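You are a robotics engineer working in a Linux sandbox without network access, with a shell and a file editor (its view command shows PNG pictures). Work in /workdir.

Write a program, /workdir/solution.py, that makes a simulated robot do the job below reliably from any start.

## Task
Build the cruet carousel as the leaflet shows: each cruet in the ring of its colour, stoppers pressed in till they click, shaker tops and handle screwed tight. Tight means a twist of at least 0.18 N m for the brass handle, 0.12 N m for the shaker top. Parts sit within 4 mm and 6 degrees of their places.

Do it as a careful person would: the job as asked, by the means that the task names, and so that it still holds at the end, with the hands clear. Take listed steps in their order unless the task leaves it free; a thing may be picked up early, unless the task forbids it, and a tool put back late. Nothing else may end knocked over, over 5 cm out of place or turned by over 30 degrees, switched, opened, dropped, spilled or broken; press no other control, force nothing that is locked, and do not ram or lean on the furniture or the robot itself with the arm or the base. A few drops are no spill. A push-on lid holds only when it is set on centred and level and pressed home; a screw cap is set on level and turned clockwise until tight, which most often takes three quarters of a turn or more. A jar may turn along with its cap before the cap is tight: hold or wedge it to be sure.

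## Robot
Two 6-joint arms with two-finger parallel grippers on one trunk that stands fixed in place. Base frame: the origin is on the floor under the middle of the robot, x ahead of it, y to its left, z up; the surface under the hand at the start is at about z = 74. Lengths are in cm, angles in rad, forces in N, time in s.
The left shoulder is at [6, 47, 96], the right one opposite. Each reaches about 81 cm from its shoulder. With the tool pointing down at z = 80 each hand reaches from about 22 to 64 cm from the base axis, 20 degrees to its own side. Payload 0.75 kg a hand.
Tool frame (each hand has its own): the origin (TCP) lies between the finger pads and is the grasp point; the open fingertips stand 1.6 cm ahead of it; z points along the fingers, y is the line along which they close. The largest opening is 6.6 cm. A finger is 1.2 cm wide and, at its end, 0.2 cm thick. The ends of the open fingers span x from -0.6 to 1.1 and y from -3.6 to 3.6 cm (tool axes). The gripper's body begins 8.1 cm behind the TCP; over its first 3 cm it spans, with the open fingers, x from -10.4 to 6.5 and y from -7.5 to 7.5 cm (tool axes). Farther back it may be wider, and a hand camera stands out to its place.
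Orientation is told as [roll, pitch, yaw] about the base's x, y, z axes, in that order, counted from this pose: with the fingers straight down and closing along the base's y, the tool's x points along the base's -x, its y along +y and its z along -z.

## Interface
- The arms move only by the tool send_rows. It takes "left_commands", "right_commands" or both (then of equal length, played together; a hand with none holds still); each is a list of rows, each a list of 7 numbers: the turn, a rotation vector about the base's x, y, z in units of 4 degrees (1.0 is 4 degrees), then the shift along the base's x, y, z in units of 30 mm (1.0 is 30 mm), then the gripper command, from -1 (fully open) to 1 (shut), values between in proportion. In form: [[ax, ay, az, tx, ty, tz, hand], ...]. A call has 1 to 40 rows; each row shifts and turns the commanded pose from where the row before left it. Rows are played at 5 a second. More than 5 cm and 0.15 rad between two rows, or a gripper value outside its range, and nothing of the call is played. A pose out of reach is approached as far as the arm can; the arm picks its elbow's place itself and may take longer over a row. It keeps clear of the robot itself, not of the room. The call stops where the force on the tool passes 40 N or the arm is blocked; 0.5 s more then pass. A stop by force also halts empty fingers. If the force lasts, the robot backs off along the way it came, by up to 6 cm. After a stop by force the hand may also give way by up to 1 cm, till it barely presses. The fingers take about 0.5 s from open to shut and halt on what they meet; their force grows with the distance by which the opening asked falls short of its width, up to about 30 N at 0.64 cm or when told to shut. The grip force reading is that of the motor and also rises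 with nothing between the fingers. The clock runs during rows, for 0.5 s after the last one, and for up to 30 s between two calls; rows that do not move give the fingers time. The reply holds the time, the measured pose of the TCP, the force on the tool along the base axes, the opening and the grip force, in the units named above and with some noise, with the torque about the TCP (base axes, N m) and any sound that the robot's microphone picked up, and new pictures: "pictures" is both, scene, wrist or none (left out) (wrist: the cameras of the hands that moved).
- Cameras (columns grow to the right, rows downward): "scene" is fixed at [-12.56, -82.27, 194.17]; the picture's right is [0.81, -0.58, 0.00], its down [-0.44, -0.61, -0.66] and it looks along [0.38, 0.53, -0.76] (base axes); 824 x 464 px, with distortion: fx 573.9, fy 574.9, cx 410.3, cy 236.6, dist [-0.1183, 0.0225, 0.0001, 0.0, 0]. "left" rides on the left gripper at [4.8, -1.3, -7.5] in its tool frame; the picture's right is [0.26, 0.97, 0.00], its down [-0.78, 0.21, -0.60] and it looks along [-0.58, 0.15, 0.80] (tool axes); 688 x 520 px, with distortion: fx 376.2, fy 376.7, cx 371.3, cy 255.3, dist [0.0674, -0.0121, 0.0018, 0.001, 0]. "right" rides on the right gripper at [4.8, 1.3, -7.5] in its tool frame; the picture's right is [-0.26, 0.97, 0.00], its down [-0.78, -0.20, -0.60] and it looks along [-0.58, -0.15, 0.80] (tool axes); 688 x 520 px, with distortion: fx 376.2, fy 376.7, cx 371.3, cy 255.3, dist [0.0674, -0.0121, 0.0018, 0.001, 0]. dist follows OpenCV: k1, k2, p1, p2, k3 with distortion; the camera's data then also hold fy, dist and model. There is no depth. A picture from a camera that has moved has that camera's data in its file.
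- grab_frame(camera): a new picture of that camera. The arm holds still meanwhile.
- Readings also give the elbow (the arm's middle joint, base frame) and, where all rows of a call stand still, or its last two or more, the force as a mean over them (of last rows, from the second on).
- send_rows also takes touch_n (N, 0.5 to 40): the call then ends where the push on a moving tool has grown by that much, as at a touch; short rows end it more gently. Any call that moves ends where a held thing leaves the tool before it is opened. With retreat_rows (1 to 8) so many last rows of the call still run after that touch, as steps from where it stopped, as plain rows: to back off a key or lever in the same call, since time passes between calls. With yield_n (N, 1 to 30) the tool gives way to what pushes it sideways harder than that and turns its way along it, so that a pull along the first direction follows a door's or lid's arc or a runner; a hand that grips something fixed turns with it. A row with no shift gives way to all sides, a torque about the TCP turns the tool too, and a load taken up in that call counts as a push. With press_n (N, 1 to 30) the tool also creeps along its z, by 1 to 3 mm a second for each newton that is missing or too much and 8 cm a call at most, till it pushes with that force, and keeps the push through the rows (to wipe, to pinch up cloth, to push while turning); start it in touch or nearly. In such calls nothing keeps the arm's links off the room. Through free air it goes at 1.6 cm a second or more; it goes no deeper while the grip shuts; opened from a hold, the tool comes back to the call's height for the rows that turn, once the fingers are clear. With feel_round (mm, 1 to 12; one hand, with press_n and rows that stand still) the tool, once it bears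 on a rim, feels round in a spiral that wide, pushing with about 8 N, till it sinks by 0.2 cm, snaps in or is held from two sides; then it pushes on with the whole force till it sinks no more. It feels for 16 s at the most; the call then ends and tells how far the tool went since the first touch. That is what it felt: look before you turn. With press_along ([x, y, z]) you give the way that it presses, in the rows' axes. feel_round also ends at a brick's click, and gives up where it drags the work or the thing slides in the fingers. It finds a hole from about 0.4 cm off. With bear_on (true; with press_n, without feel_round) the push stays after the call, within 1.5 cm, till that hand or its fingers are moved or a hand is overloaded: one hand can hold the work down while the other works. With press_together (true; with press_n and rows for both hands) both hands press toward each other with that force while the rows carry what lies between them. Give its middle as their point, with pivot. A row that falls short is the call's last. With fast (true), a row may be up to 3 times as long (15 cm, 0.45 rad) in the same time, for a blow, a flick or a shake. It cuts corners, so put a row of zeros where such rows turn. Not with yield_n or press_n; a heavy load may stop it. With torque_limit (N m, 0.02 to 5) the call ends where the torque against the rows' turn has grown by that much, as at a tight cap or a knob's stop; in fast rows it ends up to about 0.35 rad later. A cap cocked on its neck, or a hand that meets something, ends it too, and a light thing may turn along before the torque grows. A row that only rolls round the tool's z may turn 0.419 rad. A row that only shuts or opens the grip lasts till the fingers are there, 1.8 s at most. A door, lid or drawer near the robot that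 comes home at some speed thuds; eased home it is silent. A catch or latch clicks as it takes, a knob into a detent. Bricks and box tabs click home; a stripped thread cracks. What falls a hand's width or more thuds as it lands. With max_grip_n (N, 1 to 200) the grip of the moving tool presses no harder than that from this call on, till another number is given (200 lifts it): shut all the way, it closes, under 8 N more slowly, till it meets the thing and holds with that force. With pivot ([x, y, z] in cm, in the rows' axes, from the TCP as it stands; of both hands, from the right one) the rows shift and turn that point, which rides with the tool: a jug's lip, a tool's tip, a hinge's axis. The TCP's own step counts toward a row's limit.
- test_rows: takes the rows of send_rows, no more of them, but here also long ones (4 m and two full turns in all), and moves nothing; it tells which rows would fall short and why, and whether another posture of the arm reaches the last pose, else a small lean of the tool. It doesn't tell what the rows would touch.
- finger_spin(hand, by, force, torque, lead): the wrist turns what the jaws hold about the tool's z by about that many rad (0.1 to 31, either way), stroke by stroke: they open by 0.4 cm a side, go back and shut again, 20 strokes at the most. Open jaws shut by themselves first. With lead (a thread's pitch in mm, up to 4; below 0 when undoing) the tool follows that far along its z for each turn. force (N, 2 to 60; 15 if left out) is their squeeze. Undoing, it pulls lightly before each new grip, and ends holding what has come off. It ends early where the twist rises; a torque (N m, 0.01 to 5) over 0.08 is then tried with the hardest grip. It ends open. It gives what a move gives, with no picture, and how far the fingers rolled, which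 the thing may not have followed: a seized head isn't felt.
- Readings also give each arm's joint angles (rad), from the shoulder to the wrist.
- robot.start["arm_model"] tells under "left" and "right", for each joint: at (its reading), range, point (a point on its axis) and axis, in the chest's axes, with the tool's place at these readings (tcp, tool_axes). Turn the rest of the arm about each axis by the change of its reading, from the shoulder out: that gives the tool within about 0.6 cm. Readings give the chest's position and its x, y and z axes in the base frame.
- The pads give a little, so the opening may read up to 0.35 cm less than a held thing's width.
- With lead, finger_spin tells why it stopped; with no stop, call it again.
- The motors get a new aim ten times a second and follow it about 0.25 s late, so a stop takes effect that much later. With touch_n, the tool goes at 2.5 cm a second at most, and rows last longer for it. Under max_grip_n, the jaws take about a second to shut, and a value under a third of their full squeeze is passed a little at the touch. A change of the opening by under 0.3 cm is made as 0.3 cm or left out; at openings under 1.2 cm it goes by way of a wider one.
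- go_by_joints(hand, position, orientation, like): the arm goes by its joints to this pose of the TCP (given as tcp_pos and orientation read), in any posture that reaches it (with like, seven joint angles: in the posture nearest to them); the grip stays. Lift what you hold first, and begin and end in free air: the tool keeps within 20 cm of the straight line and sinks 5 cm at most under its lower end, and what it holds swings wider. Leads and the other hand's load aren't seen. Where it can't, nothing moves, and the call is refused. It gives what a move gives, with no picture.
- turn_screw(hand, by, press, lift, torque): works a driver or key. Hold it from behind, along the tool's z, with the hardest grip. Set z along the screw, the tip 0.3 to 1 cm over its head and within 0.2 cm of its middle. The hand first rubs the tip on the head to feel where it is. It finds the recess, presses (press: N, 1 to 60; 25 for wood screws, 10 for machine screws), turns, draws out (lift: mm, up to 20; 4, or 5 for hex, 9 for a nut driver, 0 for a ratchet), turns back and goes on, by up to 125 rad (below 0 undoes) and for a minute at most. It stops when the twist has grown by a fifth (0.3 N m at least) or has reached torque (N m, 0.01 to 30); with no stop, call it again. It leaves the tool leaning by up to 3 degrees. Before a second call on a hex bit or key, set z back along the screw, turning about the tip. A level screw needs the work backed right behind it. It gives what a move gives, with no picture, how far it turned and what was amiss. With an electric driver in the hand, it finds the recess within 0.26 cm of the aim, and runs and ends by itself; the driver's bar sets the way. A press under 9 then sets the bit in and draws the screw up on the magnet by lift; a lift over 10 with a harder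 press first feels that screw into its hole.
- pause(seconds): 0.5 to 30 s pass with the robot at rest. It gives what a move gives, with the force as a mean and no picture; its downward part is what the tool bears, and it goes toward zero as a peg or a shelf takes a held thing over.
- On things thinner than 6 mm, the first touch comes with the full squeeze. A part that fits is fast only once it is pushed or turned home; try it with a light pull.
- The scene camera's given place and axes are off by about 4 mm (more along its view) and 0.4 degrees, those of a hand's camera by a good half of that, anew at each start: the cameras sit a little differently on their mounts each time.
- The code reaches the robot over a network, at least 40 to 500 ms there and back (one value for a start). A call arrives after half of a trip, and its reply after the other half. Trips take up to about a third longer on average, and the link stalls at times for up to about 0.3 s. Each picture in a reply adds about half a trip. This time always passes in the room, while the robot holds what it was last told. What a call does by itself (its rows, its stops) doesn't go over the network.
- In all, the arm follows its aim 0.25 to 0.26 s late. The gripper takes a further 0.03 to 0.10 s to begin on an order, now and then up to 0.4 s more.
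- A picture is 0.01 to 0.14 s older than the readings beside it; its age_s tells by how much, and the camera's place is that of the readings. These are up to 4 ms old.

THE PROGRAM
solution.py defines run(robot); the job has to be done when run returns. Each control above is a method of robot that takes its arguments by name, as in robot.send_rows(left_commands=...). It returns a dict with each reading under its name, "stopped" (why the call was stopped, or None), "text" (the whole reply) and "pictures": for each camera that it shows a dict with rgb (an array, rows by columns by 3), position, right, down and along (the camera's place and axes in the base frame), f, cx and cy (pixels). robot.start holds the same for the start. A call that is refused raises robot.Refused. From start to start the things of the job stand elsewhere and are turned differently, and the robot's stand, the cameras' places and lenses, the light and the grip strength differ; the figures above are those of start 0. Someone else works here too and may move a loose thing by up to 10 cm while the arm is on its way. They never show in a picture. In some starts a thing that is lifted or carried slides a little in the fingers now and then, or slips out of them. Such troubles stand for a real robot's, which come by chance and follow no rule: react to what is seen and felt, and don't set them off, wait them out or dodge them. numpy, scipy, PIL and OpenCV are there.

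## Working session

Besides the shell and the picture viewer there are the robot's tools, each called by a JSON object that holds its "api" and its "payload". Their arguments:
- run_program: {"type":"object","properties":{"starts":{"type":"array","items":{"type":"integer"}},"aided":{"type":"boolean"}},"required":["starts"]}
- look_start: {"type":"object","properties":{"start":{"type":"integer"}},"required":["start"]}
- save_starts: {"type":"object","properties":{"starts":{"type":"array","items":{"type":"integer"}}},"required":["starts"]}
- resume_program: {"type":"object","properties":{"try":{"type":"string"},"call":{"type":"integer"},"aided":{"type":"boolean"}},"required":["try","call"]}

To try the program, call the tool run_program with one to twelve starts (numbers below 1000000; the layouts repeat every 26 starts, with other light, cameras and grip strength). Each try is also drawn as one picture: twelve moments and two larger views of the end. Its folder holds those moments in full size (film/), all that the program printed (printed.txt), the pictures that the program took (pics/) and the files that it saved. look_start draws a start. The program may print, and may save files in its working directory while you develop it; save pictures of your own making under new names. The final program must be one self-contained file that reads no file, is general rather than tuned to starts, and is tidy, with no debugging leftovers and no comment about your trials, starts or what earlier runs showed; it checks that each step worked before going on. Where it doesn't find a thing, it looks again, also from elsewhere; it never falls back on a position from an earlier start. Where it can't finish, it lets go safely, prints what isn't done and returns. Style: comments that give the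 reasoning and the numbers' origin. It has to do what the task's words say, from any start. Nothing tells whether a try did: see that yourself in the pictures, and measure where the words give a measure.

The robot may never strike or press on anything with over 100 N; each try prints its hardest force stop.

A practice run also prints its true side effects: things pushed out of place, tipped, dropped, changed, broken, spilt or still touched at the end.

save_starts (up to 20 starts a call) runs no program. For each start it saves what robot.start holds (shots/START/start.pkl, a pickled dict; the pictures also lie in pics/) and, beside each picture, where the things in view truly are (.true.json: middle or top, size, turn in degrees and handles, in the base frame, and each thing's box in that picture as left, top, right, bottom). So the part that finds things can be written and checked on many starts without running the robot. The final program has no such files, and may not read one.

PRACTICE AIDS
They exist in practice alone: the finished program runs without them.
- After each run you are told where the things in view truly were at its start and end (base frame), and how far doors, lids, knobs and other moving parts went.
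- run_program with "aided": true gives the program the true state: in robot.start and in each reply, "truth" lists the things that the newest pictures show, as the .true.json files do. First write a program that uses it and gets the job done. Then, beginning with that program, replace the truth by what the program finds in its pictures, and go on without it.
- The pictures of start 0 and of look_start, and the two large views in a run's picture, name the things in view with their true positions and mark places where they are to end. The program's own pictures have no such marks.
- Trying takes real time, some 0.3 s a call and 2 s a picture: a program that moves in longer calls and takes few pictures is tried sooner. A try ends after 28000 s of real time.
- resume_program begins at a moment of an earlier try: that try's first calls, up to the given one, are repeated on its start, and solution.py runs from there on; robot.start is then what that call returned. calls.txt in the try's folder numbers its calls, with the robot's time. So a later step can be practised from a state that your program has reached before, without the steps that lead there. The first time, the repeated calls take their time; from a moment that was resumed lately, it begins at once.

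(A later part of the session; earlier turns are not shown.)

View /workdir/v/a.png

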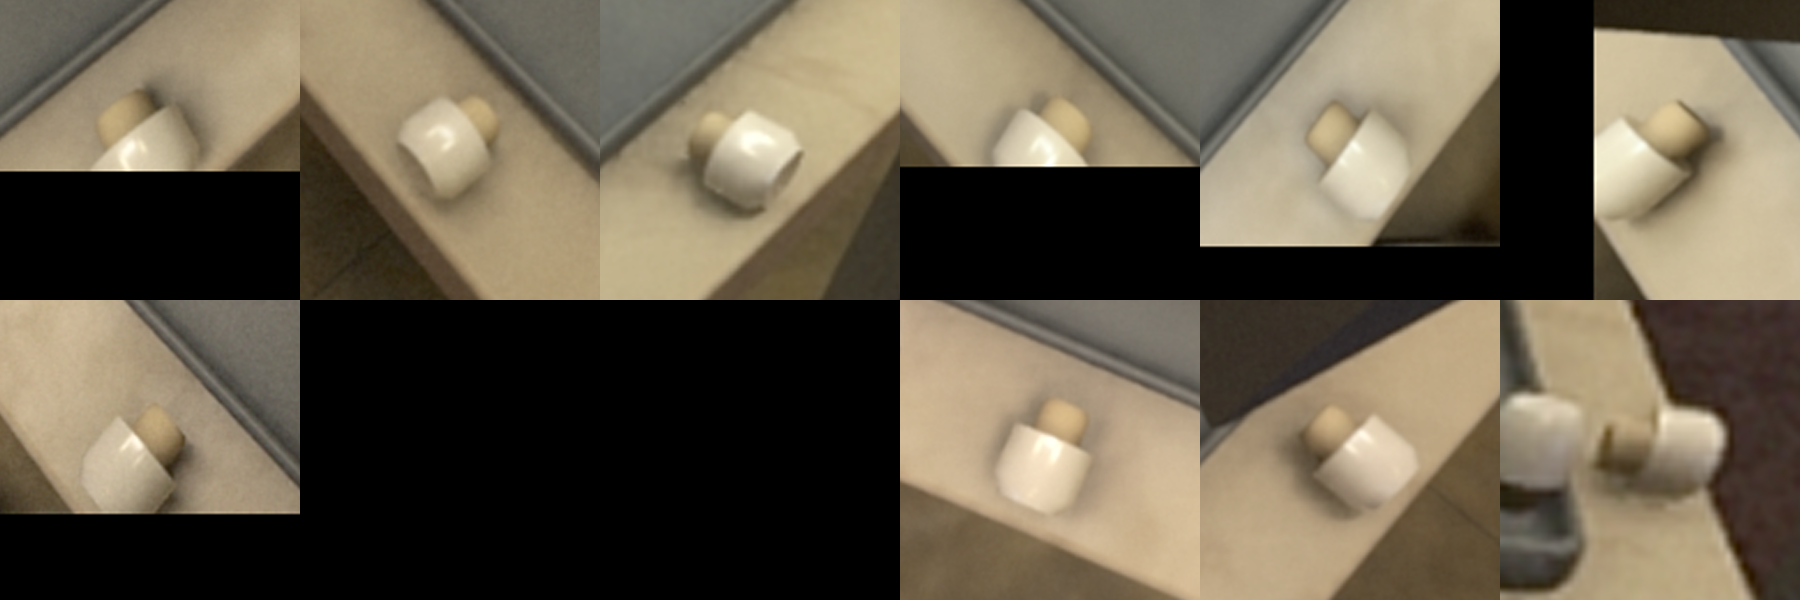

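```bash
cd /workdir; wc -l src/*.py dev/*.py; cat dev/build.sh; cat src/a_kin.py src/b_view.py
```

```text
   153 src/a_kin.py
   123 src/b_view.py
    95 src/c_calib.py
   210 src/d_shape.py
    45 src/e_parts.py
   171 src/f_find.py
   172 src/g_arm.py
    77 dev/ba0.py
    23 dev/cam0.py
    13 dev/devrun.py
    26 dev/err0.py
    53 dev/err1.py
    25 dev/ex1.py
    25 dev/ex2.py
    24 dev/ex3.py
    25 dev/ex4.py
    26 dev/ex5.py
    25 dev/ex6.py
    36 dev/ex_lib.py
    32 dev/heat.py
    13 dev/kin0.py
   969 dev/lib.py
    15 dev/mont.py
    78 dev/prof.py
    24 dev/t1.py
    13 dev/t10.py
    13 dev/t11.py
    11 dev/t12.py
    12 dev/t13.py
     8 dev/t14.py
    13 dev/t15.py
    16 dev/t16.py
    53 dev/t17.py
    66 dev/t18.py
     7 dev/t19.py
     8 dev/t2.py
    20 dev/t20.py
     6 dev/t21.py
     7 dev/t22.py
    21 dev/t3.py
    21 dev/t4.py
    14 dev/t5.py
     4 dev/t6.py
     8 dev/t7.py
    17 dev/t8.py
    17 dev/t9.py
    64 dev/tools.py
  2897 total
#!/bin/bash
cd /workdir; cat src/[a-y]_*.py > dev/lib.py; cat dev/lib.py ${1:-src/z_run.py} > solution.py
import math

import cv2
import numpy as np
from scipy import sparse
from scipy.spatial import ConvexHull
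from scipy.spatial.transform import Rotation

UP = np.array([0.0, 0.0, 1.0])
TOOL_DOWN = np.diag([-1.0, 1.0, -1.0])  # tool axes at roll = pitch = yaw = 0


def turn(vector):
    """Rotation matrix of a rotation vector."""
    return cv2.Rodrigues(np.asarray(vector, float))[0]


def turn_of(matrix):
    """Rotation vector of a rotation matrix."""
    return Rotation.from_matrix(matrix).as_rotvec()


def skew(v):
    """Cross-product matrices of an array of vectors."""
    m = np.zeros(v.shape[:-1] + (3, 3))
    m[..., 0, 1], m[..., 0, 2], m[..., 1, 2] = -v[..., 2], v[..., 1], -v[..., 0]
    return m - np.swapaxes(m, -1, -2)


def unit(v):
    return v / np.maximum(np.linalg.norm(v, axis=-1, keepdims=True), 1e-9)


def wrap(angle):
    return (angle + math.pi) % (2 * math.pi) - math.pi


def heading(angle):
    return np.array([math.cos(angle), math.sin(angle), 0.0])


def attitude(yaw, lean=0.0):
    """Tool axes with the fingers leaning from the vertical towards the heading yaw.

    The line along which the fingers close stays level, so an upright part is gripped square.
    """
    return turn(UP * yaw) @ turn([0.0, -lean, 0.0]) @ TOOL_DOWN


class Pose:
    """A place p (cm) and axes R (columns)."""

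    def __init__(self, p, R=None):
        self.p = np.array(p, float)
        self.R = np.eye(3) if R is None else np.array(R, float)

    def __matmul__(self, other):
        return Pose(self.p + self.R @ other.p, self.R @ other.R)

    def inverse(self):
        return Pose(-self.R.T @ self.p, self.R.T)

    def apply(self, points):
        return np.asarray(points) @ self.R.T + self.p

    def local(self, points):
        return (np.asarray(points) - self.p) @ self.R

    def shifted(self, by):
        return Pose(self.p + by, self.R)

    def moved(self, twist):
        """Shifted by twist[:3] and turned about its own origin by twist[3:] (base axes)."""
        return Pose(self.p + twist[:3], turn(twist[3:]) @ self.R)

    def twist_to(self, other):
        return np.r_[other.p - self.p, turn_of(other.R @ self.R.T)]

    def tilt(self):
        return math.acos(min(1.0, self.R[2, 2]))


class Chain:
    """One arm's geometry, and the errors of its readings once they are calibrated.

    The errors are a constant offset in each joint, a small shift and turn of the hand camera on
    its mount, and a small shift and tilt of the arm's base.
    """

    JOINTS = [0, 1, 3, 4, 5, 6]  # the third of the seven readings is a fixed dummy
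    # Their spread before calibration (cm, rad), from the robot's description: "2 to 6 degrees" at the
    # wrist, "some millimetres" in place, and 0.2 cm and 0.2 degrees for the camera, more along its view.
    SPREAD = np.r_[[0.015] * 3, [0.05] * 3, 0.17, 0.17, 0.33, [0.003] * 3, [0.5] * 3, [0.006] * 2]

    def __init__(self, start, side):
        model = start["arm_model"][side]
        chest = Pose(start["chest position"])
        self.axes = unit(np.array(model["axis"], float)[self.JOINTS])
        self.points = chest.apply(np.array(model["point"], float)[self.JOINTS])
        self.tool = Pose(chest.apply(model["tcp"]), Rotation.from_matrix(np.array(model["tool_axes"]).T).as_matrix())
        self.limits = np.array(model["range"])[self.JOINTS]
        # Refer everything to the posture with all joints at zero: the arm straight up.
        self.tool, self.axes, self.points = self.frames(-np.array(model["at"])[self.JOINTS])
        self.shoulder = self.points[1]
        self.errors = np.zeros(len(self.SPREAD))
        self.white = np.full(3, 255.0)  # what its camera reads for a white surface

    def frames(self, q):
        """The tool's pose and each joint's axis and point at the joint angles q."""
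        at = Pose(np.zeros(3))
        axes, points = [], []
        for axis, point, angle in zip(self.axes, self.points, q):
            axes.append(at.R @ axis)
            points.append(at.apply(point))
            R = turn(axis * angle)
            at = at @ Pose(point - R @ point, R)
        return at @ self.tool, np.array(axes), np.array(points)

    def jacobian(self, q, point=None):
        tool, axes, points = self.frames(q)
        return np.r_[np.cross(axes, (tool.p if point is None else point) - points).T, axes.T]

    def solve(self, pose):
        """Joint angles (elbow up, wrist bent down) for a tool pose; None if out of reach."""
        upper, fore = self.points[2] - self.shoulder, self.points[4] - self.points[2]
        a, b = np.linalg.norm(upper), np.linalg.norm(fore)
        w = pose.p - pose.R[:, 2] * np.linalg.norm(self.tool.p - self.points[4]) - self.shoulder
        d = np.linalg.norm(w)
        if not 12.0 < d < a + b:
            return None
        crank = math.atan2(upper[0], upper[2])
        bend = math.acos((d * d - a * a - b * b) / (2 * a * b))
        swing = math.atan2(w[1], w[0])
        lift = math.atan2(math.hypot(w[0], w[1]), w[2]) - math.atan2(b * math.sin(bend), a + b * math.cos(bend))
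        M = (turn(UP * swing) @ turn([0.0, lift + bend, 0.0])).T @ pose.R
        q = np.array([swing, lift - crank, bend + crank, math.atan2(M[1, 2], M[0, 2]),
                      math.acos(np.clip(M[2, 2], -1, 1)), math.atan2(M[2, 1], -M[2, 0])])
        q *= np.round(self.axes.sum(axis=1))  # the left arm counts some joints the other way
        for _ in range(2):  # the model's axes are not exactly square: polish
            q = q + np.linalg.lstsq(self.jacobian(q), self.frames(q)[0].twist_to(pose), rcond=1e-4)[0]
        return q

    def base(self):
        """The rigid motion that takes the arm from where it should stand to where it does."""
        R = turn([*self.errors[15:17], 0.0])
        return Pose(self.errors[12:15] + self.shoulder - R @ self.shoulder, R)

    def true_pose(self, q):
        return self.base() @ self.frames(q + self.errors[:6])[0]

    def correction(self, q):
        """The rigid motion that takes the hand from where it is read to where it is."""
        return self.true_pose(q) @ self.frames(q)[0].inverse()


def _hull(*slices):
    """Face planes of the convex body through rectangles (x0, x1, y0, y1, z)."""
    corners = [(x, y, z) for x0, x1, y0, y1, z in slices for x in (x0, x1) for y in (y0, y1)]
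    return np.unique(ConvexHull(corners).equations.round(5), axis=0)


# The hand in tool axes (cm). A finger's y counts outward from its pad: a blade that widens from
# the tip, then its thick root. Finger sizes are read off the hand camera's pictures, the body's
# are those of the robot's description.
FINGER = [_hull((-0.25, 0.95, 0.0, 0.2, 1.6), (-1.7, 2.7, 0.2, 2.0, -4.8)),
          _hull((-1.7, 2.7, 0.3, 2.2, -4.8), (-2.3, 3.2, 0.4, 2.2, -5.5), (-2.3, 3.2, 0.4, 2.2, -6.4),
                (-1.8, 1.8, 0.4, 2.2, -8.1))]
PALM = _hull((-2.8, 2.8, -7.5, 7.5, -8.1), (-3.5, 3.5, -7.5, 7.5, -11.5), (-3.5, 3.5, -3.5, 3.5, -21.0))
STALK = _hull((2.5, 6.5, -2.8, 2.8, -6.6), (2.5, 6.5, -2.8, 2.8, -10.5))
HOUSING = _hull((-10.4, -2.8, -2.8, 2.8, -10.0), (-10.4, -2.8, -2.8, 2.8, -16.0))


def finger_hulls(opening):
    hulls = []
    for sign in (1.0, -1.0):
        for planes in FINGER:
            hulls.append(np.c_[planes[:, :3] * [1.0, sign, 1.0], planes[:, 3] - planes[:, 1] * opening / 2])
    return hulls


def hull_blocks(planes, points, eye, margin):
    """Whether the sight lines from points to eye pass through the hull, grown by margin."""
    a = points @ planes[:, :3].T + planes[:, 3] - margin
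    b = eye @ planes[:, :3].T + planes[:, 3] - margin
    with np.errstate(divide="ignore", invalid="ignore"):
        t = a / (a - b)
    enter = np.where(a > 0, np.where(b > 0, 2.0, t), 0.0).max(axis=1)
    leave = np.where((a <= 0) & (b > 0), t, 1.0).min(axis=1)
    return enter < leave


class View:
    """A picture with its camera; the camera's pose follows the arm's calibration."""

    def __init__(self, picture, chain, q, tool, opening):
        self.rgb = np.ascontiguousarray(picture["rgb"][:, :, :3])
        axes = np.array([picture["right"], picture["down"], picture["along"]], float).T
        self.read = Pose(picture["position"], Rotation.from_matrix(axes).as_matrix())
        self.focal = np.array([picture["f"], picture.get("fy", picture["f"])], float)
        self.centre = np.array([picture["cx"], picture["cy"]], float)
        self.dist = np.array(picture.get("dist", np.zeros(5)), float)
        self.chain, self.q, self.read_tool, self.opening = chain, q, tool, opening
        self.size = np.array(self.rgb.shape[1::-1])
        self.smooth = cv2.GaussianBlur(self.rgb, (0, 0), 0.8)  # against the grain
        self._clear = None
        self.update()

    def update(self):
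        fix = self.chain.correction(self.q)
        self.tool = fix @ self.read_tool
        self.pose = fix @ self.read @ Pose(self.chain.errors[6:9], turn(self.chain.errors[9:12]))

    def by_errors(self):
        """How the camera's pose (shift, turn) changes with each of the arm's errors."""
        joints = self.chain.jacobian(self.q + self.chain.errors[:6], self.pose.p)
        base = np.block([[np.eye(3), -skew(self.pose.p - self.chain.shoulder)], [np.zeros((3, 3)), np.eye(3)]])
        return np.c_[joints, np.kron(np.eye(2), self.pose.R), base[:, :5]]

    def project(self, points):
        """Pixels of base-frame points; those behind or far beside the camera land off the picture."""
        c = self.pose.local(points)
        depth = np.maximum(c[..., 2], 1e-3)
        x, y = np.clip(c[..., 0] / depth, -1.6, 1.6), np.clip(c[..., 1] / depth, -1.6, 1.6)
        k1, k2, p1, p2 = self.dist[:4]
        r2 = x * x + y * y
        gain = 1 + r2 * (k1 + k2 * r2)
        u = x * gain + 2 * p1 * x * y + p2 * (r2 + 2 * x * x)
        v = y * gain + p1 * (r2 + 2 * y * y) + 2 * p2 * x * y
        return np.stack([u, v], -1) * self.focal + self.centre

    def by_point(self, points):
        """Change of the pixels with the points (n x 2 x 3); the slight distortion is left out."""
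        c = self.pose.local(points)
        J = np.zeros((len(c), 2, 3))
        J[:, 0, 0] = J[:, 1, 1] = 1 / c[:, 2]
        J[:, :, 2] = -c[:, :2] / c[:, 2:] ** 2
        return (J * self.focal[:, None]) @ self.pose.R.T

    def rays(self, pixels):
        K = np.array([[self.focal[0], 0, self.centre[0]], [0, self.focal[1], self.centre[1]], [0, 0, 1]])
        flat = cv2.undistortPoints(np.asarray(pixels, float).reshape(-1, 1, 2), K, self.dist).reshape(-1, 2)
        return unit(np.c_[flat, np.ones(len(flat))]) @ self.pose.R.T

    def on_level(self, pixels, z):
        d = self.rays(pixels)
        return self.pose.p + d * ((z - self.pose.p[2]) / np.minimum(d[:, 2], -1e-3))[:, None]

    def may_show(self, centre, size):
        """Whether any of a sphere lies in the field of view, near enough to be measured."""
        x, y, z = self.pose.local(centre)
        return abs(x) < z + 1.5 * size and abs(y) < 0.7 * z + 1.3 * size and math.hypot(x, y, z) < 42.0 + size

    def in_sight(self, points, margin=0.1):
        """Whether points lie in the picture and not behind the fingers."""
        pixels = self.project(points)
        seen = ((pixels > 3) & (pixels < self.size - 4)).all(axis=1)
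        local, eye = self.tool.local(points), self.tool.local(self.pose.p)
        for planes in finger_hulls(self.opening):
            seen &= ~hull_blocks(planes, local, eye, margin)
        return seen

    def clear_at(self, pixels):
        """Like in_sight, but quick and coarse: by pixels, for things beyond the fingers."""
        if self._clear is None:
            grid = np.mgrid[0:self.size[1]:4, 0:self.size[0]:4][::-1].transpose(1, 2, 0)
            seen = self.in_sight(self.pose.p + 30.0 * self.rays(grid + 0.0), 0.2)
            self._clear = cv2.erode(seen.reshape(grid.shape[:2]).astype(np.float32), np.ones((3, 3)))
        return cv2.remap(self._clear, pixels / 4, None, cv2.INTER_NEAREST)

    def sample(self, pixels):
        """Colours at pixels."""
        flat = pixels.reshape(-1, 2).astype(np.float32)
        rows = -(-len(flat) // 1000)  # remap takes maps of limited width only
        grid = np.resize(flat, (rows, 1000, 2))
        colours = cv2.remap(self.smooth, grid, None, cv2.INTER_LINEAR, borderMode=cv2.BORDER_REPLICATE)
        return colours.reshape(-1, 3)[:len(flat)].reshape(pixels.shape[:-1] + (3,)).astype(np.float32)
```

```bash
cd /workdir; cat src/c_calib.py src/d_shape.py src/e_parts.py
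```

```text
def find_features(view):
    """SIFT features of a view that are clear of the fingers: (pixels, descriptors, spread in px)."""
    grey = cv2.cvtColor(view.rgb, cv2.COLOR_RGB2GRAY)
    grey = cv2.convertScaleAbs(grey, alpha=220.0 / max(np.percentile(grey, 99), 40.0))
    keys, marks = cv2.SIFT_create(1800, contrastThreshold=0.012).detectAndCompute(grey, None)
    if len(keys) < 20:
        return np.zeros((0, 2)), np.zeros((0, 128), np.float32), np.zeros(0)
    pixels = np.array([k.pt for k in keys]) - 0.25  # SIFT's doubled picture shifts them by a quarter pixel
    free = view.in_sight(view.pose.p + 30.0 * view.rays(pixels), 0.25)
    marks = np.sqrt(marks / np.maximum(marks.sum(axis=1, keepdims=True), 1.0))
    spread = 0.5 * np.clip(np.array([k.size for k in keys]) / 4, 1, 4)
    return pixels[free], marks[free], spread[free]


def feature_tracks(views):
    """Features matched over three or more views: (view index, point index, pixel, spread, points)."""
    features = [find_features(view) for view in views]
    rays = [view.rays(f[0]) if len(f[0]) else None for view, f in zip(views, features)]
    parent = {}

    def root(key):
        while parent.setdefault(key, key) != key:
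            key = parent[key]
        return key

    for i, j in ((i, j) for i in range(len(views)) for j in range(i)):
        if rays[i] is None or rays[j] is None:
            continue
        likeness = features[i][1] @ features[j][1].T
        rows = np.arange(len(likeness))
        best = likeness.argmax(axis=1)
        mutual = likeness.argmax(axis=0)[best] == rows
        first = likeness[rows, best]
        likeness[rows, best] = 0
        a = rows[mutual & (1 - first < 0.6 * (1 - likeness.max(axis=1)))]  # Lowe's ratio, squared
        if len(a) < 15:
            continue
        flat = [(r @ v.pose.R) for r, v in ((rays[i][a], views[i]), (rays[j][best[a]], views[j]))]
        flat = [f[:, :2] / f[:, 2:] for f in flat]
        agree = cv2.findEssentialMat(flat[0], flat[1], np.eye(3), cv2.RANSAC, 0.999, 1.0 / views[i].focal[0])[1]
        if agree is not None and agree.sum() >= 12:
            for k in a[agree.ravel() > 0]:
                parent[root((i, k))] = root((j, best[k]))
    groups = {}
    for key in list(parent):
        groups.setdefault(root(key), []).append(key)
    seen, points = [], []
    for group in groups.values():
        if len(group) < 3 or len({i for i, _ in group}) < len(group):
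            continue
        d = np.array([rays[i][k] for i, k in group])
        eyes = np.array([views[i].pose.p for i, _ in group])
        across = np.eye(3) - d[:, :, None] * d[:, None, :]
        if np.linalg.eigvalsh(across.sum(axis=0))[0] < 0.01:
            continue
        point = np.linalg.solve(across.sum(axis=0), np.einsum("nij,nj->i", across, eyes))
        # The readings are off by up to some 6 degrees; a ray that misses by more is a wrong match.
        if 66.0 < point[2] < 110.0 and (np.sum(unit(point - eyes) * d, axis=1) > math.cos(0.13)).all():
            seen += [(i, len(points), *features[i][0][k], features[i][2][k]) for i, k in group]
            points.append(point)
    seen = np.array(seen).reshape(-1, 5)
    return seen[:, 0].astype(int), seen[:, 1].astype(int), seen[:, 2:4], seen[:, 4], np.array(points)


def feature_equations(views, chains, tracks, scale):
    """Normal equations (H, g) of the arms' errors from the tracks, with the points eliminated.

    Also returns a function that moves the points once the errors' step is known, and the share
    of the observations that fit. Misses beyond scale (in spreads) count less and less.
    """
    which, point, pixel, spread, points = tracks
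    n, each = len(which), len(Chain.SPREAD)
    miss, by_point, by_error = np.zeros((n, 2)), np.zeros((n, 2, 3)), np.zeros((n, 2, each * len(chains)))
    for i, view in enumerate(views):
        own = np.flatnonzero(which == i)
        X = points[point[own]]
        miss[own] = view.project(X) - pixel[own]
        by_point[own] = J = view.by_point(X)
        k = each * chains.index(view.chain)
        by_error[own, :, k:k + each] = np.concatenate([-J, J @ skew(X - view.pose.p)], axis=2) @ view.by_errors()
    size = np.linalg.norm(miss, axis=1) / spread
    weight = 1 / (spread ** 2 * (1 + (size / scale) ** 2))
    gather = sparse.csr_matrix((weight, (point, np.arange(n))), shape=(len(points), n))
    both = np.concatenate([by_point, by_error, miss[:, :, None]], axis=2)
    sums = (gather @ np.einsum("nia,nib->nab", by_point, both).reshape(n, -1)).reshape(len(points), 3, -1)
    solved = np.linalg.solve(sums[:, :, :3] + 1e-4 * np.eye(3), sums[:, :, 3:])
    rest = both[:, :, 3:].reshape(2 * n, -1)
    system = rest.T @ (rest * np.repeat(weight, 2)[:, None]) - np.einsum("pia,pib->ab", sums[:, :, 3:], solved)

    def follow(step):
        points[:] -= solved @ np.r_[step, 1.0]

    return system[:-1, :-1], system[:-1, -1], follow, float(np.mean(size < 3))


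class Shape:
    """A solid of revolution: its section as (radius, height) corners, going out, up and back in.

    rims lists the corners that show as crisp circles (all, if left out); limbs tells whether its
    sides show too; a hole is not solid.
    """

    def __init__(self, section, rims=None, limbs=True, solid=True):
        self.section = np.array(section, float)
        self.rims = self.section[self.section[:, 0] > 0 if rims is None else np.array(rims, int)]
        self.radius, self.height = self.section.max(axis=0)
        a, b = self.section, np.roll(self.section, -1, axis=0)
        real = (a[:, 0] > 0) | (b[:, 0] > 0)
        self.a, self.b = a[real], b[real]
        self.normals = unit((self.b - self.a)[:, ::-1] * [1.0, -1.0])
        self.limbs, self.solid = limbs, solid

    def edges(self, eye, spacing):
        """Points and tangents of the rims and limbs, as seen from eye (all in its own axes)."""
        points, tangents = [np.zeros((0, 3))], [np.zeros((0, 3))]
        for r, z in self.rims:
            phi = np.linspace(0, 2 * math.pi, int(np.clip(2 * math.pi * r / spacing, 12, 160)), endpoint=False)
            c, s = np.cos(phi), np.sin(phi)
            points.append(np.c_[r * c, r * s, np.full(len(phi), z)])
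            tangents.append(np.c_[-s, c, np.zeros(len(phi))])
        off, bearing = max(math.hypot(eye[0], eye[1]), 1e-6), math.atan2(eye[1], eye[0])
        for a, b, n in zip(self.a, self.b, self.normals) if self.limbs else ():
            cosine = (a[0] - n[1] / n[0] * (eye[2] - a[1])) / off if n[0] > 0.05 else 2.0
            if abs(cosine) < 1:
                count = max(1, int(np.linalg.norm(b - a) / spacing))
                rz = a + (b - a) * ((np.arange(count) + 0.5) / count)[:, None]
                for phi in (bearing + math.acos(cosine), bearing - math.acos(cosine)):
                    lift = np.array([heading(phi), UP])
                    points.append(rz @ lift)
                    tangents.append(np.tile(unit(b - a) @ lift, (count, 1)))
        return np.concatenate(points), np.concatenate(tangents)

    def surface(self, count=160):
        """Points spread evenly over its faces, and their normals."""
        area = np.cumsum(np.linalg.norm(self.b - self.a, axis=1) * (self.a + self.b)[:, 0])
        k = np.arange(count)
        face = np.searchsorted(area, (k + 0.5) / count * area[-1])
        rz = self.a[face] + (self.b - self.a)[face] * (0.2 + 0.6 * (k * 0.7549 % 1))[:, None]
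        out = np.c_[np.cos(k * 2.39996), np.sin(k * 2.39996)]  # the golden angle
        return np.c_[out * rz[:, :1], rz[:, 1]], np.c_[out * self.normals[face, :1], self.normals[face, 1]]

    def blocks(self, points, eye):
        """Whether the sight lines from points to eye cut one of its faces (each is a cone)."""
        d = eye - points
        far = np.linalg.norm(d, axis=1, keepdims=True)
        d = d / far
        aa = (d[:, :2] ** 2).sum(axis=1, keepdims=True)
        bb = (d[:, :2] * points[:, :2]).sum(axis=1, keepdims=True)
        cc = (points[:, :2] ** 2).sum(axis=1, keepdims=True)
        nr, nz = self.normals.T
        k0, k1 = (self.normals * self.a).sum(axis=1) - nz * points[:, 2:], -nz * d[:, 2:]
        A, B, C = nr ** 2 * aa - k1 ** 2, nr ** 2 * bb - k0 * k1, nr ** 2 * cc - k0 ** 2
        square = B * B - A * C
        hit = np.zeros(len(points), bool)
        side = self.b - self.a
        for sign in (1.0, -1.0):
            t = (-B + sign * np.sqrt(np.maximum(square, 0))) / np.where(np.abs(A) < 1e-12, 1e-12, A)
            r = np.sqrt(np.maximum(aa * t * t + 2 * bb * t + cc, 0)) - self.a[:, 0]
            z = points[:, 2:] + t * d[:, 2:] - self.a[:, 1]
            along = (r * side[:, 0] + z * side[:, 1]) / (side ** 2).sum(axis=1)
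            hit |= ((square > -1e-9) & (t > 0.06) & (t < far) & (along >= 0) & (along <= 1)
                    & (np.abs(r * nr + z * nz) < 1e-3)).any(axis=1)
        return hit


class Sphere(Shape):
    """A ball resting on its origin; only its silhouette shows."""

    def __init__(self, radius):
        angles = np.linspace(0, math.pi, 9)
        super().__init__(radius * np.c_[np.sin(angles).round(6), 1 - np.cos(angles)], rims=[])

    def edges(self, eye, spacing):
        centre = UP * self.radius
        towards, sine = unit(eye - centre), self.radius / np.linalg.norm(eye - centre)
        a = unit(np.cross(towards, [0.8, 0.6, 0.0]))
        b = np.cross(towards, a)
        phi = np.linspace(0, 2 * math.pi, int(np.clip(2 * math.pi * self.radius / spacing, 16, 80)), endpoint=False)
        c, s = np.cos(phi)[:, None], np.sin(phi)[:, None]
        return centre + self.radius * (sine * towards + math.sqrt(1 - sine ** 2) * (c * a + s * b)), c * b - s * a


class Thing:
    """A part: its pose (origin in the middle of its underside) and its pieces, each a shape with an offset."""

    def __init__(self, kind, pose):
        self.kind, self.pose = kind, pose
        self.pieces = KINDS[kind]
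        self.radius = self.pieces[0][0].radius
        self.height = self.pieces[0][0].height
        self.size = math.hypot(self.radius, self.height / 2) + 0.1  # of a sphere that holds it

    def middle(self):
        return self.pose.apply(UP * self.height / 2)

    def blocks(self, points, eye):
        points, eye = self.pose.local(points), self.pose.local(eye)
        near = np.linalg.norm(np.cross(unit(eye - points), UP * self.height / 2 - points), axis=1) < self.size
        hit = np.zeros(len(points), bool)
        if near.any():
            for shape, offset in self.pieces:
                if shape.solid:
                    hit[near] |= shape.blocks(points[near] - offset, eye - offset)
        return hit

    def visible(self, points, view, others):
        keep = view.in_sight(points)
        for thing in [self] + [t for t in others if t is not self]:
            if keep.any() and (thing is self or thing.may_hide(self, view.pose.p)):
                keep[keep] = ~thing.blocks(points[keep], view.pose.p)
        return keep

    def may_hide(self, other, eye):
        a, b = self.middle() - eye, other.middle() - eye
        near, far = np.linalg.norm(a), np.linalg.norm(b)
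        return (near - self.size < far + other.size
                and np.linalg.norm(a / near - b / far) < 1.3 * (self.size / near + other.size / far))

    def colour(self, views, others=(), piece=0):
        """The median colour of one piece's visible surface, as shares of the cameras' white."""
        shape, offset = self.pieces[piece]
        points, normals = shape.surface()
        points, normals = self.pose.apply(points + offset), normals @ self.pose.R.T
        colours = [np.zeros((1, 3))]
        for view in views:
            facing = points[np.sum(unit(view.pose.p - points) * normals, axis=1) > 0.4]
            facing = facing[self.visible(facing, view, others)]
            if len(facing):
                colours.append(view.sample(view.project(facing)) / view.chain.white)
        return np.median(np.concatenate(colours), axis=0)

    def outline(self, view, others=(), pixels=5.0):
        """Its visible edges in a view, about that many pixels apart: points and picture normals."""
        eye = self.pose.local(view.pose.p)
        if not view.may_show(self.middle(), self.size):
            return np.zeros((0, 3)), np.zeros((0, 2))
        spacing = pixels * max(np.linalg.norm(eye), 6.0) / view.focal[0]
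        parts = [shape.edges(eye - offset, spacing) for shape, offset in self.pieces]
        points = self.pose.apply(np.concatenate([p + offset for (p, _), (_, offset) in zip(parts, self.pieces)]))
        tangents = np.concatenate([t for _, t in parts]) @ self.pose.R.T
        keep = self.visible(points, view, others)
        points, tangents = points[keep], tangents[keep]
        along = unit(view.project(points + 0.01 * tangents) - view.project(points))
        return points, along[:, ::-1] * [1.0, -1.0]


def edge_strength(view, pixels, normals, reach):
    """Colour contrast across each edge, at offsets of half a pixel out to reach on both sides."""
    steps = np.arange(-2 * reach - 2, 2 * reach + 3) * 0.5
    line = pixels[:, None] + steps[None, :, None] * normals[:, None]
    aside = normals[:, None, ::-1] * [1.5, -1.5]
    colours = view.sample(np.stack([line - aside, line, line + aside])).mean(axis=0)
    # Dividing by the brightness's root keeps edges in the shade comparable with those in the light.
    change = colours[:, 4:] - colours[:, :-4]
    return np.linalg.norm(change, axis=2) / np.sqrt(colours[:, 2:-2].mean(axis=2) + 15.0), steps[2:-2]


def nearest_edges(view, pixels, normals, reach):
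    """For each predicted edge the offset (px) of the best edge near it, and how clear that is (0..1)."""
    strength, steps = edge_strength(view, pixels, normals, int(math.ceil(reach)) + 1)
    mid = strength[:, 1:-1]
    peak = (mid >= strength[:, :-2]) & (mid > strength[:, 2:])
    clear = mid ** 2 / (mid ** 2 + 0.9 ** 2)  # the grain alone gives about 0.3
    merit = np.where(peak, clear * np.sqrt(np.sqrt(mid)) * np.exp(-(steps[1:-1] / reach) ** 2), 0.0)
    k, rows = merit.argmax(axis=1), np.arange(len(pixels))
    left, top, right = (strength[rows, k + i] for i in range(3))
    offset = steps[k + 1] + 0.25 * (left - right) / np.minimum(left - 2 * top + right, -1e-6)
    found = merit[rows, k] > 0
    return np.where(found, offset, 0.0), np.where(found, clear[rows, k], 0.0)


def edge_equations(thing, view, others, reach):
    """Edge misses of a thing in a view: (change with its twist, misses in px, weights, points)."""
    points, normals = thing.outline(view, others)
    if len(points) < 4:
        return np.zeros((0, 6)), np.zeros(0), np.zeros(0), np.zeros((0, 3))
    offset, clear = nearest_edges(view, view.project(points), normals, reach)
    across = np.einsum("ni,nij->nj", normals, view.by_point(points))
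    weight = clear / (1 + (offset / (0.35 * reach + 0.3)) ** 2) ** 2
    return np.c_[across, np.cross(points - thing.pose.p, across)], offset, weight, points


def fit(thing, views, others=(), spread=(1.0, 1.0, 0, 0, 0, 0), reaches=(8, 5, 3, 2, 2)):
    """Moves a thing until its edges lie on those of the pictures; returns the share that do.

    spread tells how far it may be off: six sizes (cm, rad) along the base axes, or twists as rows.
    """
    basis = np.diag(spread) if np.ndim(spread) == 1 else np.array(spread)
    basis = basis[np.abs(basis).sum(axis=1) > 0]
    total = np.zeros(len(basis))
    share = 0.0
    for reach in reaches:
        H, g, good, count = np.eye(len(basis)), -total, 0.0, 0
        for view in views:
            J, offset, weight, _ = edge_equations(thing, view, others, reach)
            J = J @ basis.T
            H, g = H + J.T @ (J * weight[:, None]), g + J.T @ (weight * offset)
            good, count = good + weight.sum(), count + len(weight)
        step = np.linalg.solve(H, g)
        total = total + step
        thing.pose = thing.pose.moved(step @ basis)
        share = good / (count + 5.0)
    return share


TABLE = 74.0  # from the robot's description
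TRAY = 74.5  # the trays' floors are 5 mm thick
POCKET_CIRCLE, RING_CIRCLE = 4.6, 6.8


def _one(*args, **kwargs):
    return [(Shape(*args, **kwargs), np.zeros(3))]


def _around(shape, radius, count):
    return [(shape, radius * heading(2 * math.pi * k / count)) for k in range(count)]


# The kit's parts (cm), measured by fitting these sections to close views from several sides.
_SHAKER = _one([(0, 0), (1.82, 0), (2.0, 0.25), (2.0, 4.23), (1.4, 4.66), (1.4, 6.0), (1.03, 6.0), (1.03, 4.6),
                (0, 4.6)], rims=[1, 3, 4, 5, 6])
_BOTTLE = _one([(0, 0), (1.8, 0), (2.0, 0.27), (1.98, 4.88), (1.08, 6.27), (1.08, 7.62), (0.65, 7.62), (0.65, 6.2),
                (0, 6.2)], rims=[1, 4, 5, 6])
KINDS = {
    "foot": _one([(0, 0), (8.5, 0), (8.5, 1.0), (8.02, 1.55), (5.32, 1.55), (3.89, 1.55), (0.6, 1.55), (0.6, 6.7),
                  (0.5, 6.88), (0.4, 6.88), (0.4, 9.0), (0.28, 9.15), (0, 9.15)], rims=[1, 2, 3, 4, 5, 6, 8, 11]),
    "cage": _one([(0.65, 0), (6.1, 0), (6.1, 1.0), (1.4, 1.0), (1.4, 1.87), (0.65, 1.87)])
    + _around(Shape([(1.06, 0), (1.2, 0), (1.2, 1.0), (1.06, 1.0)], rims=[3], limbs=False, solid=False),
              POCKET_CIRCLE, 6),
    "ball": [(Sphere(1.0), np.zeros(3))],
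    "platter": _one([(0.65, 0), (9.8, 0), (9.8, 0.87), (9.65, 1.0), (1.69, 1.0), (1.69, 3.22), (0.68, 3.22)],
                    rims=[1, 2, 4, 5, 6])
    + _around(Shape([(0, 1.0), (2.42, 1.0), (2.42, 1.8), (2.32, 1.8), (2.13, 1.58), (2.13, 1.03), (0, 1.03)],
                    rims=[1, 2, 4, 5]), RING_CIRCLE, 5),
    "collar": _one([(0.45, 0), (1.4, 0), (1.4, 0.8), (0.52, 0.8)]),
    "handle": _one([(0, 0), (1.26, 0), (1.26, 1.59), (0.55, 2.09), (0.55, 4.3), (1.27, 4.61), (1.27, 5.81),
                    (0.78, 6.33), (0, 6.33)]),
    "pepper": _SHAKER,
    "salt": _SHAKER,
    "chilli": _one([(0, 0), (1.85, 0), (2.0, 0.22), (2.0, 4.8), (1.64, 4.8), (1.64, 0.8), (0, 0.8)], rims=[1, 3, 4]),
    "vinegar": _BOTTLE,
    "soy": _BOTTLE,
    "lid": _one([(0, 0), (1.5, 0), (1.5, 0.68), (2.0, 0.68), (2.0, 0.98), (0.69, 1.42), (0.69, 2.58), (0.5, 2.8),
                 (0, 2.8)]),
    "stopper": _one([(0, 0), (0.55, 0), (0.55, 0.71), (0.79, 0.71), (1.1, 1.19), (1.1, 2.05), (0.81, 2.53), (0, 2.53)],
                    rims=[1, 3, 4, 6]),
    "top": _one([(0, 0), (1.66, 0), (1.66, 1.56), (0, 1.56)]),
}
```

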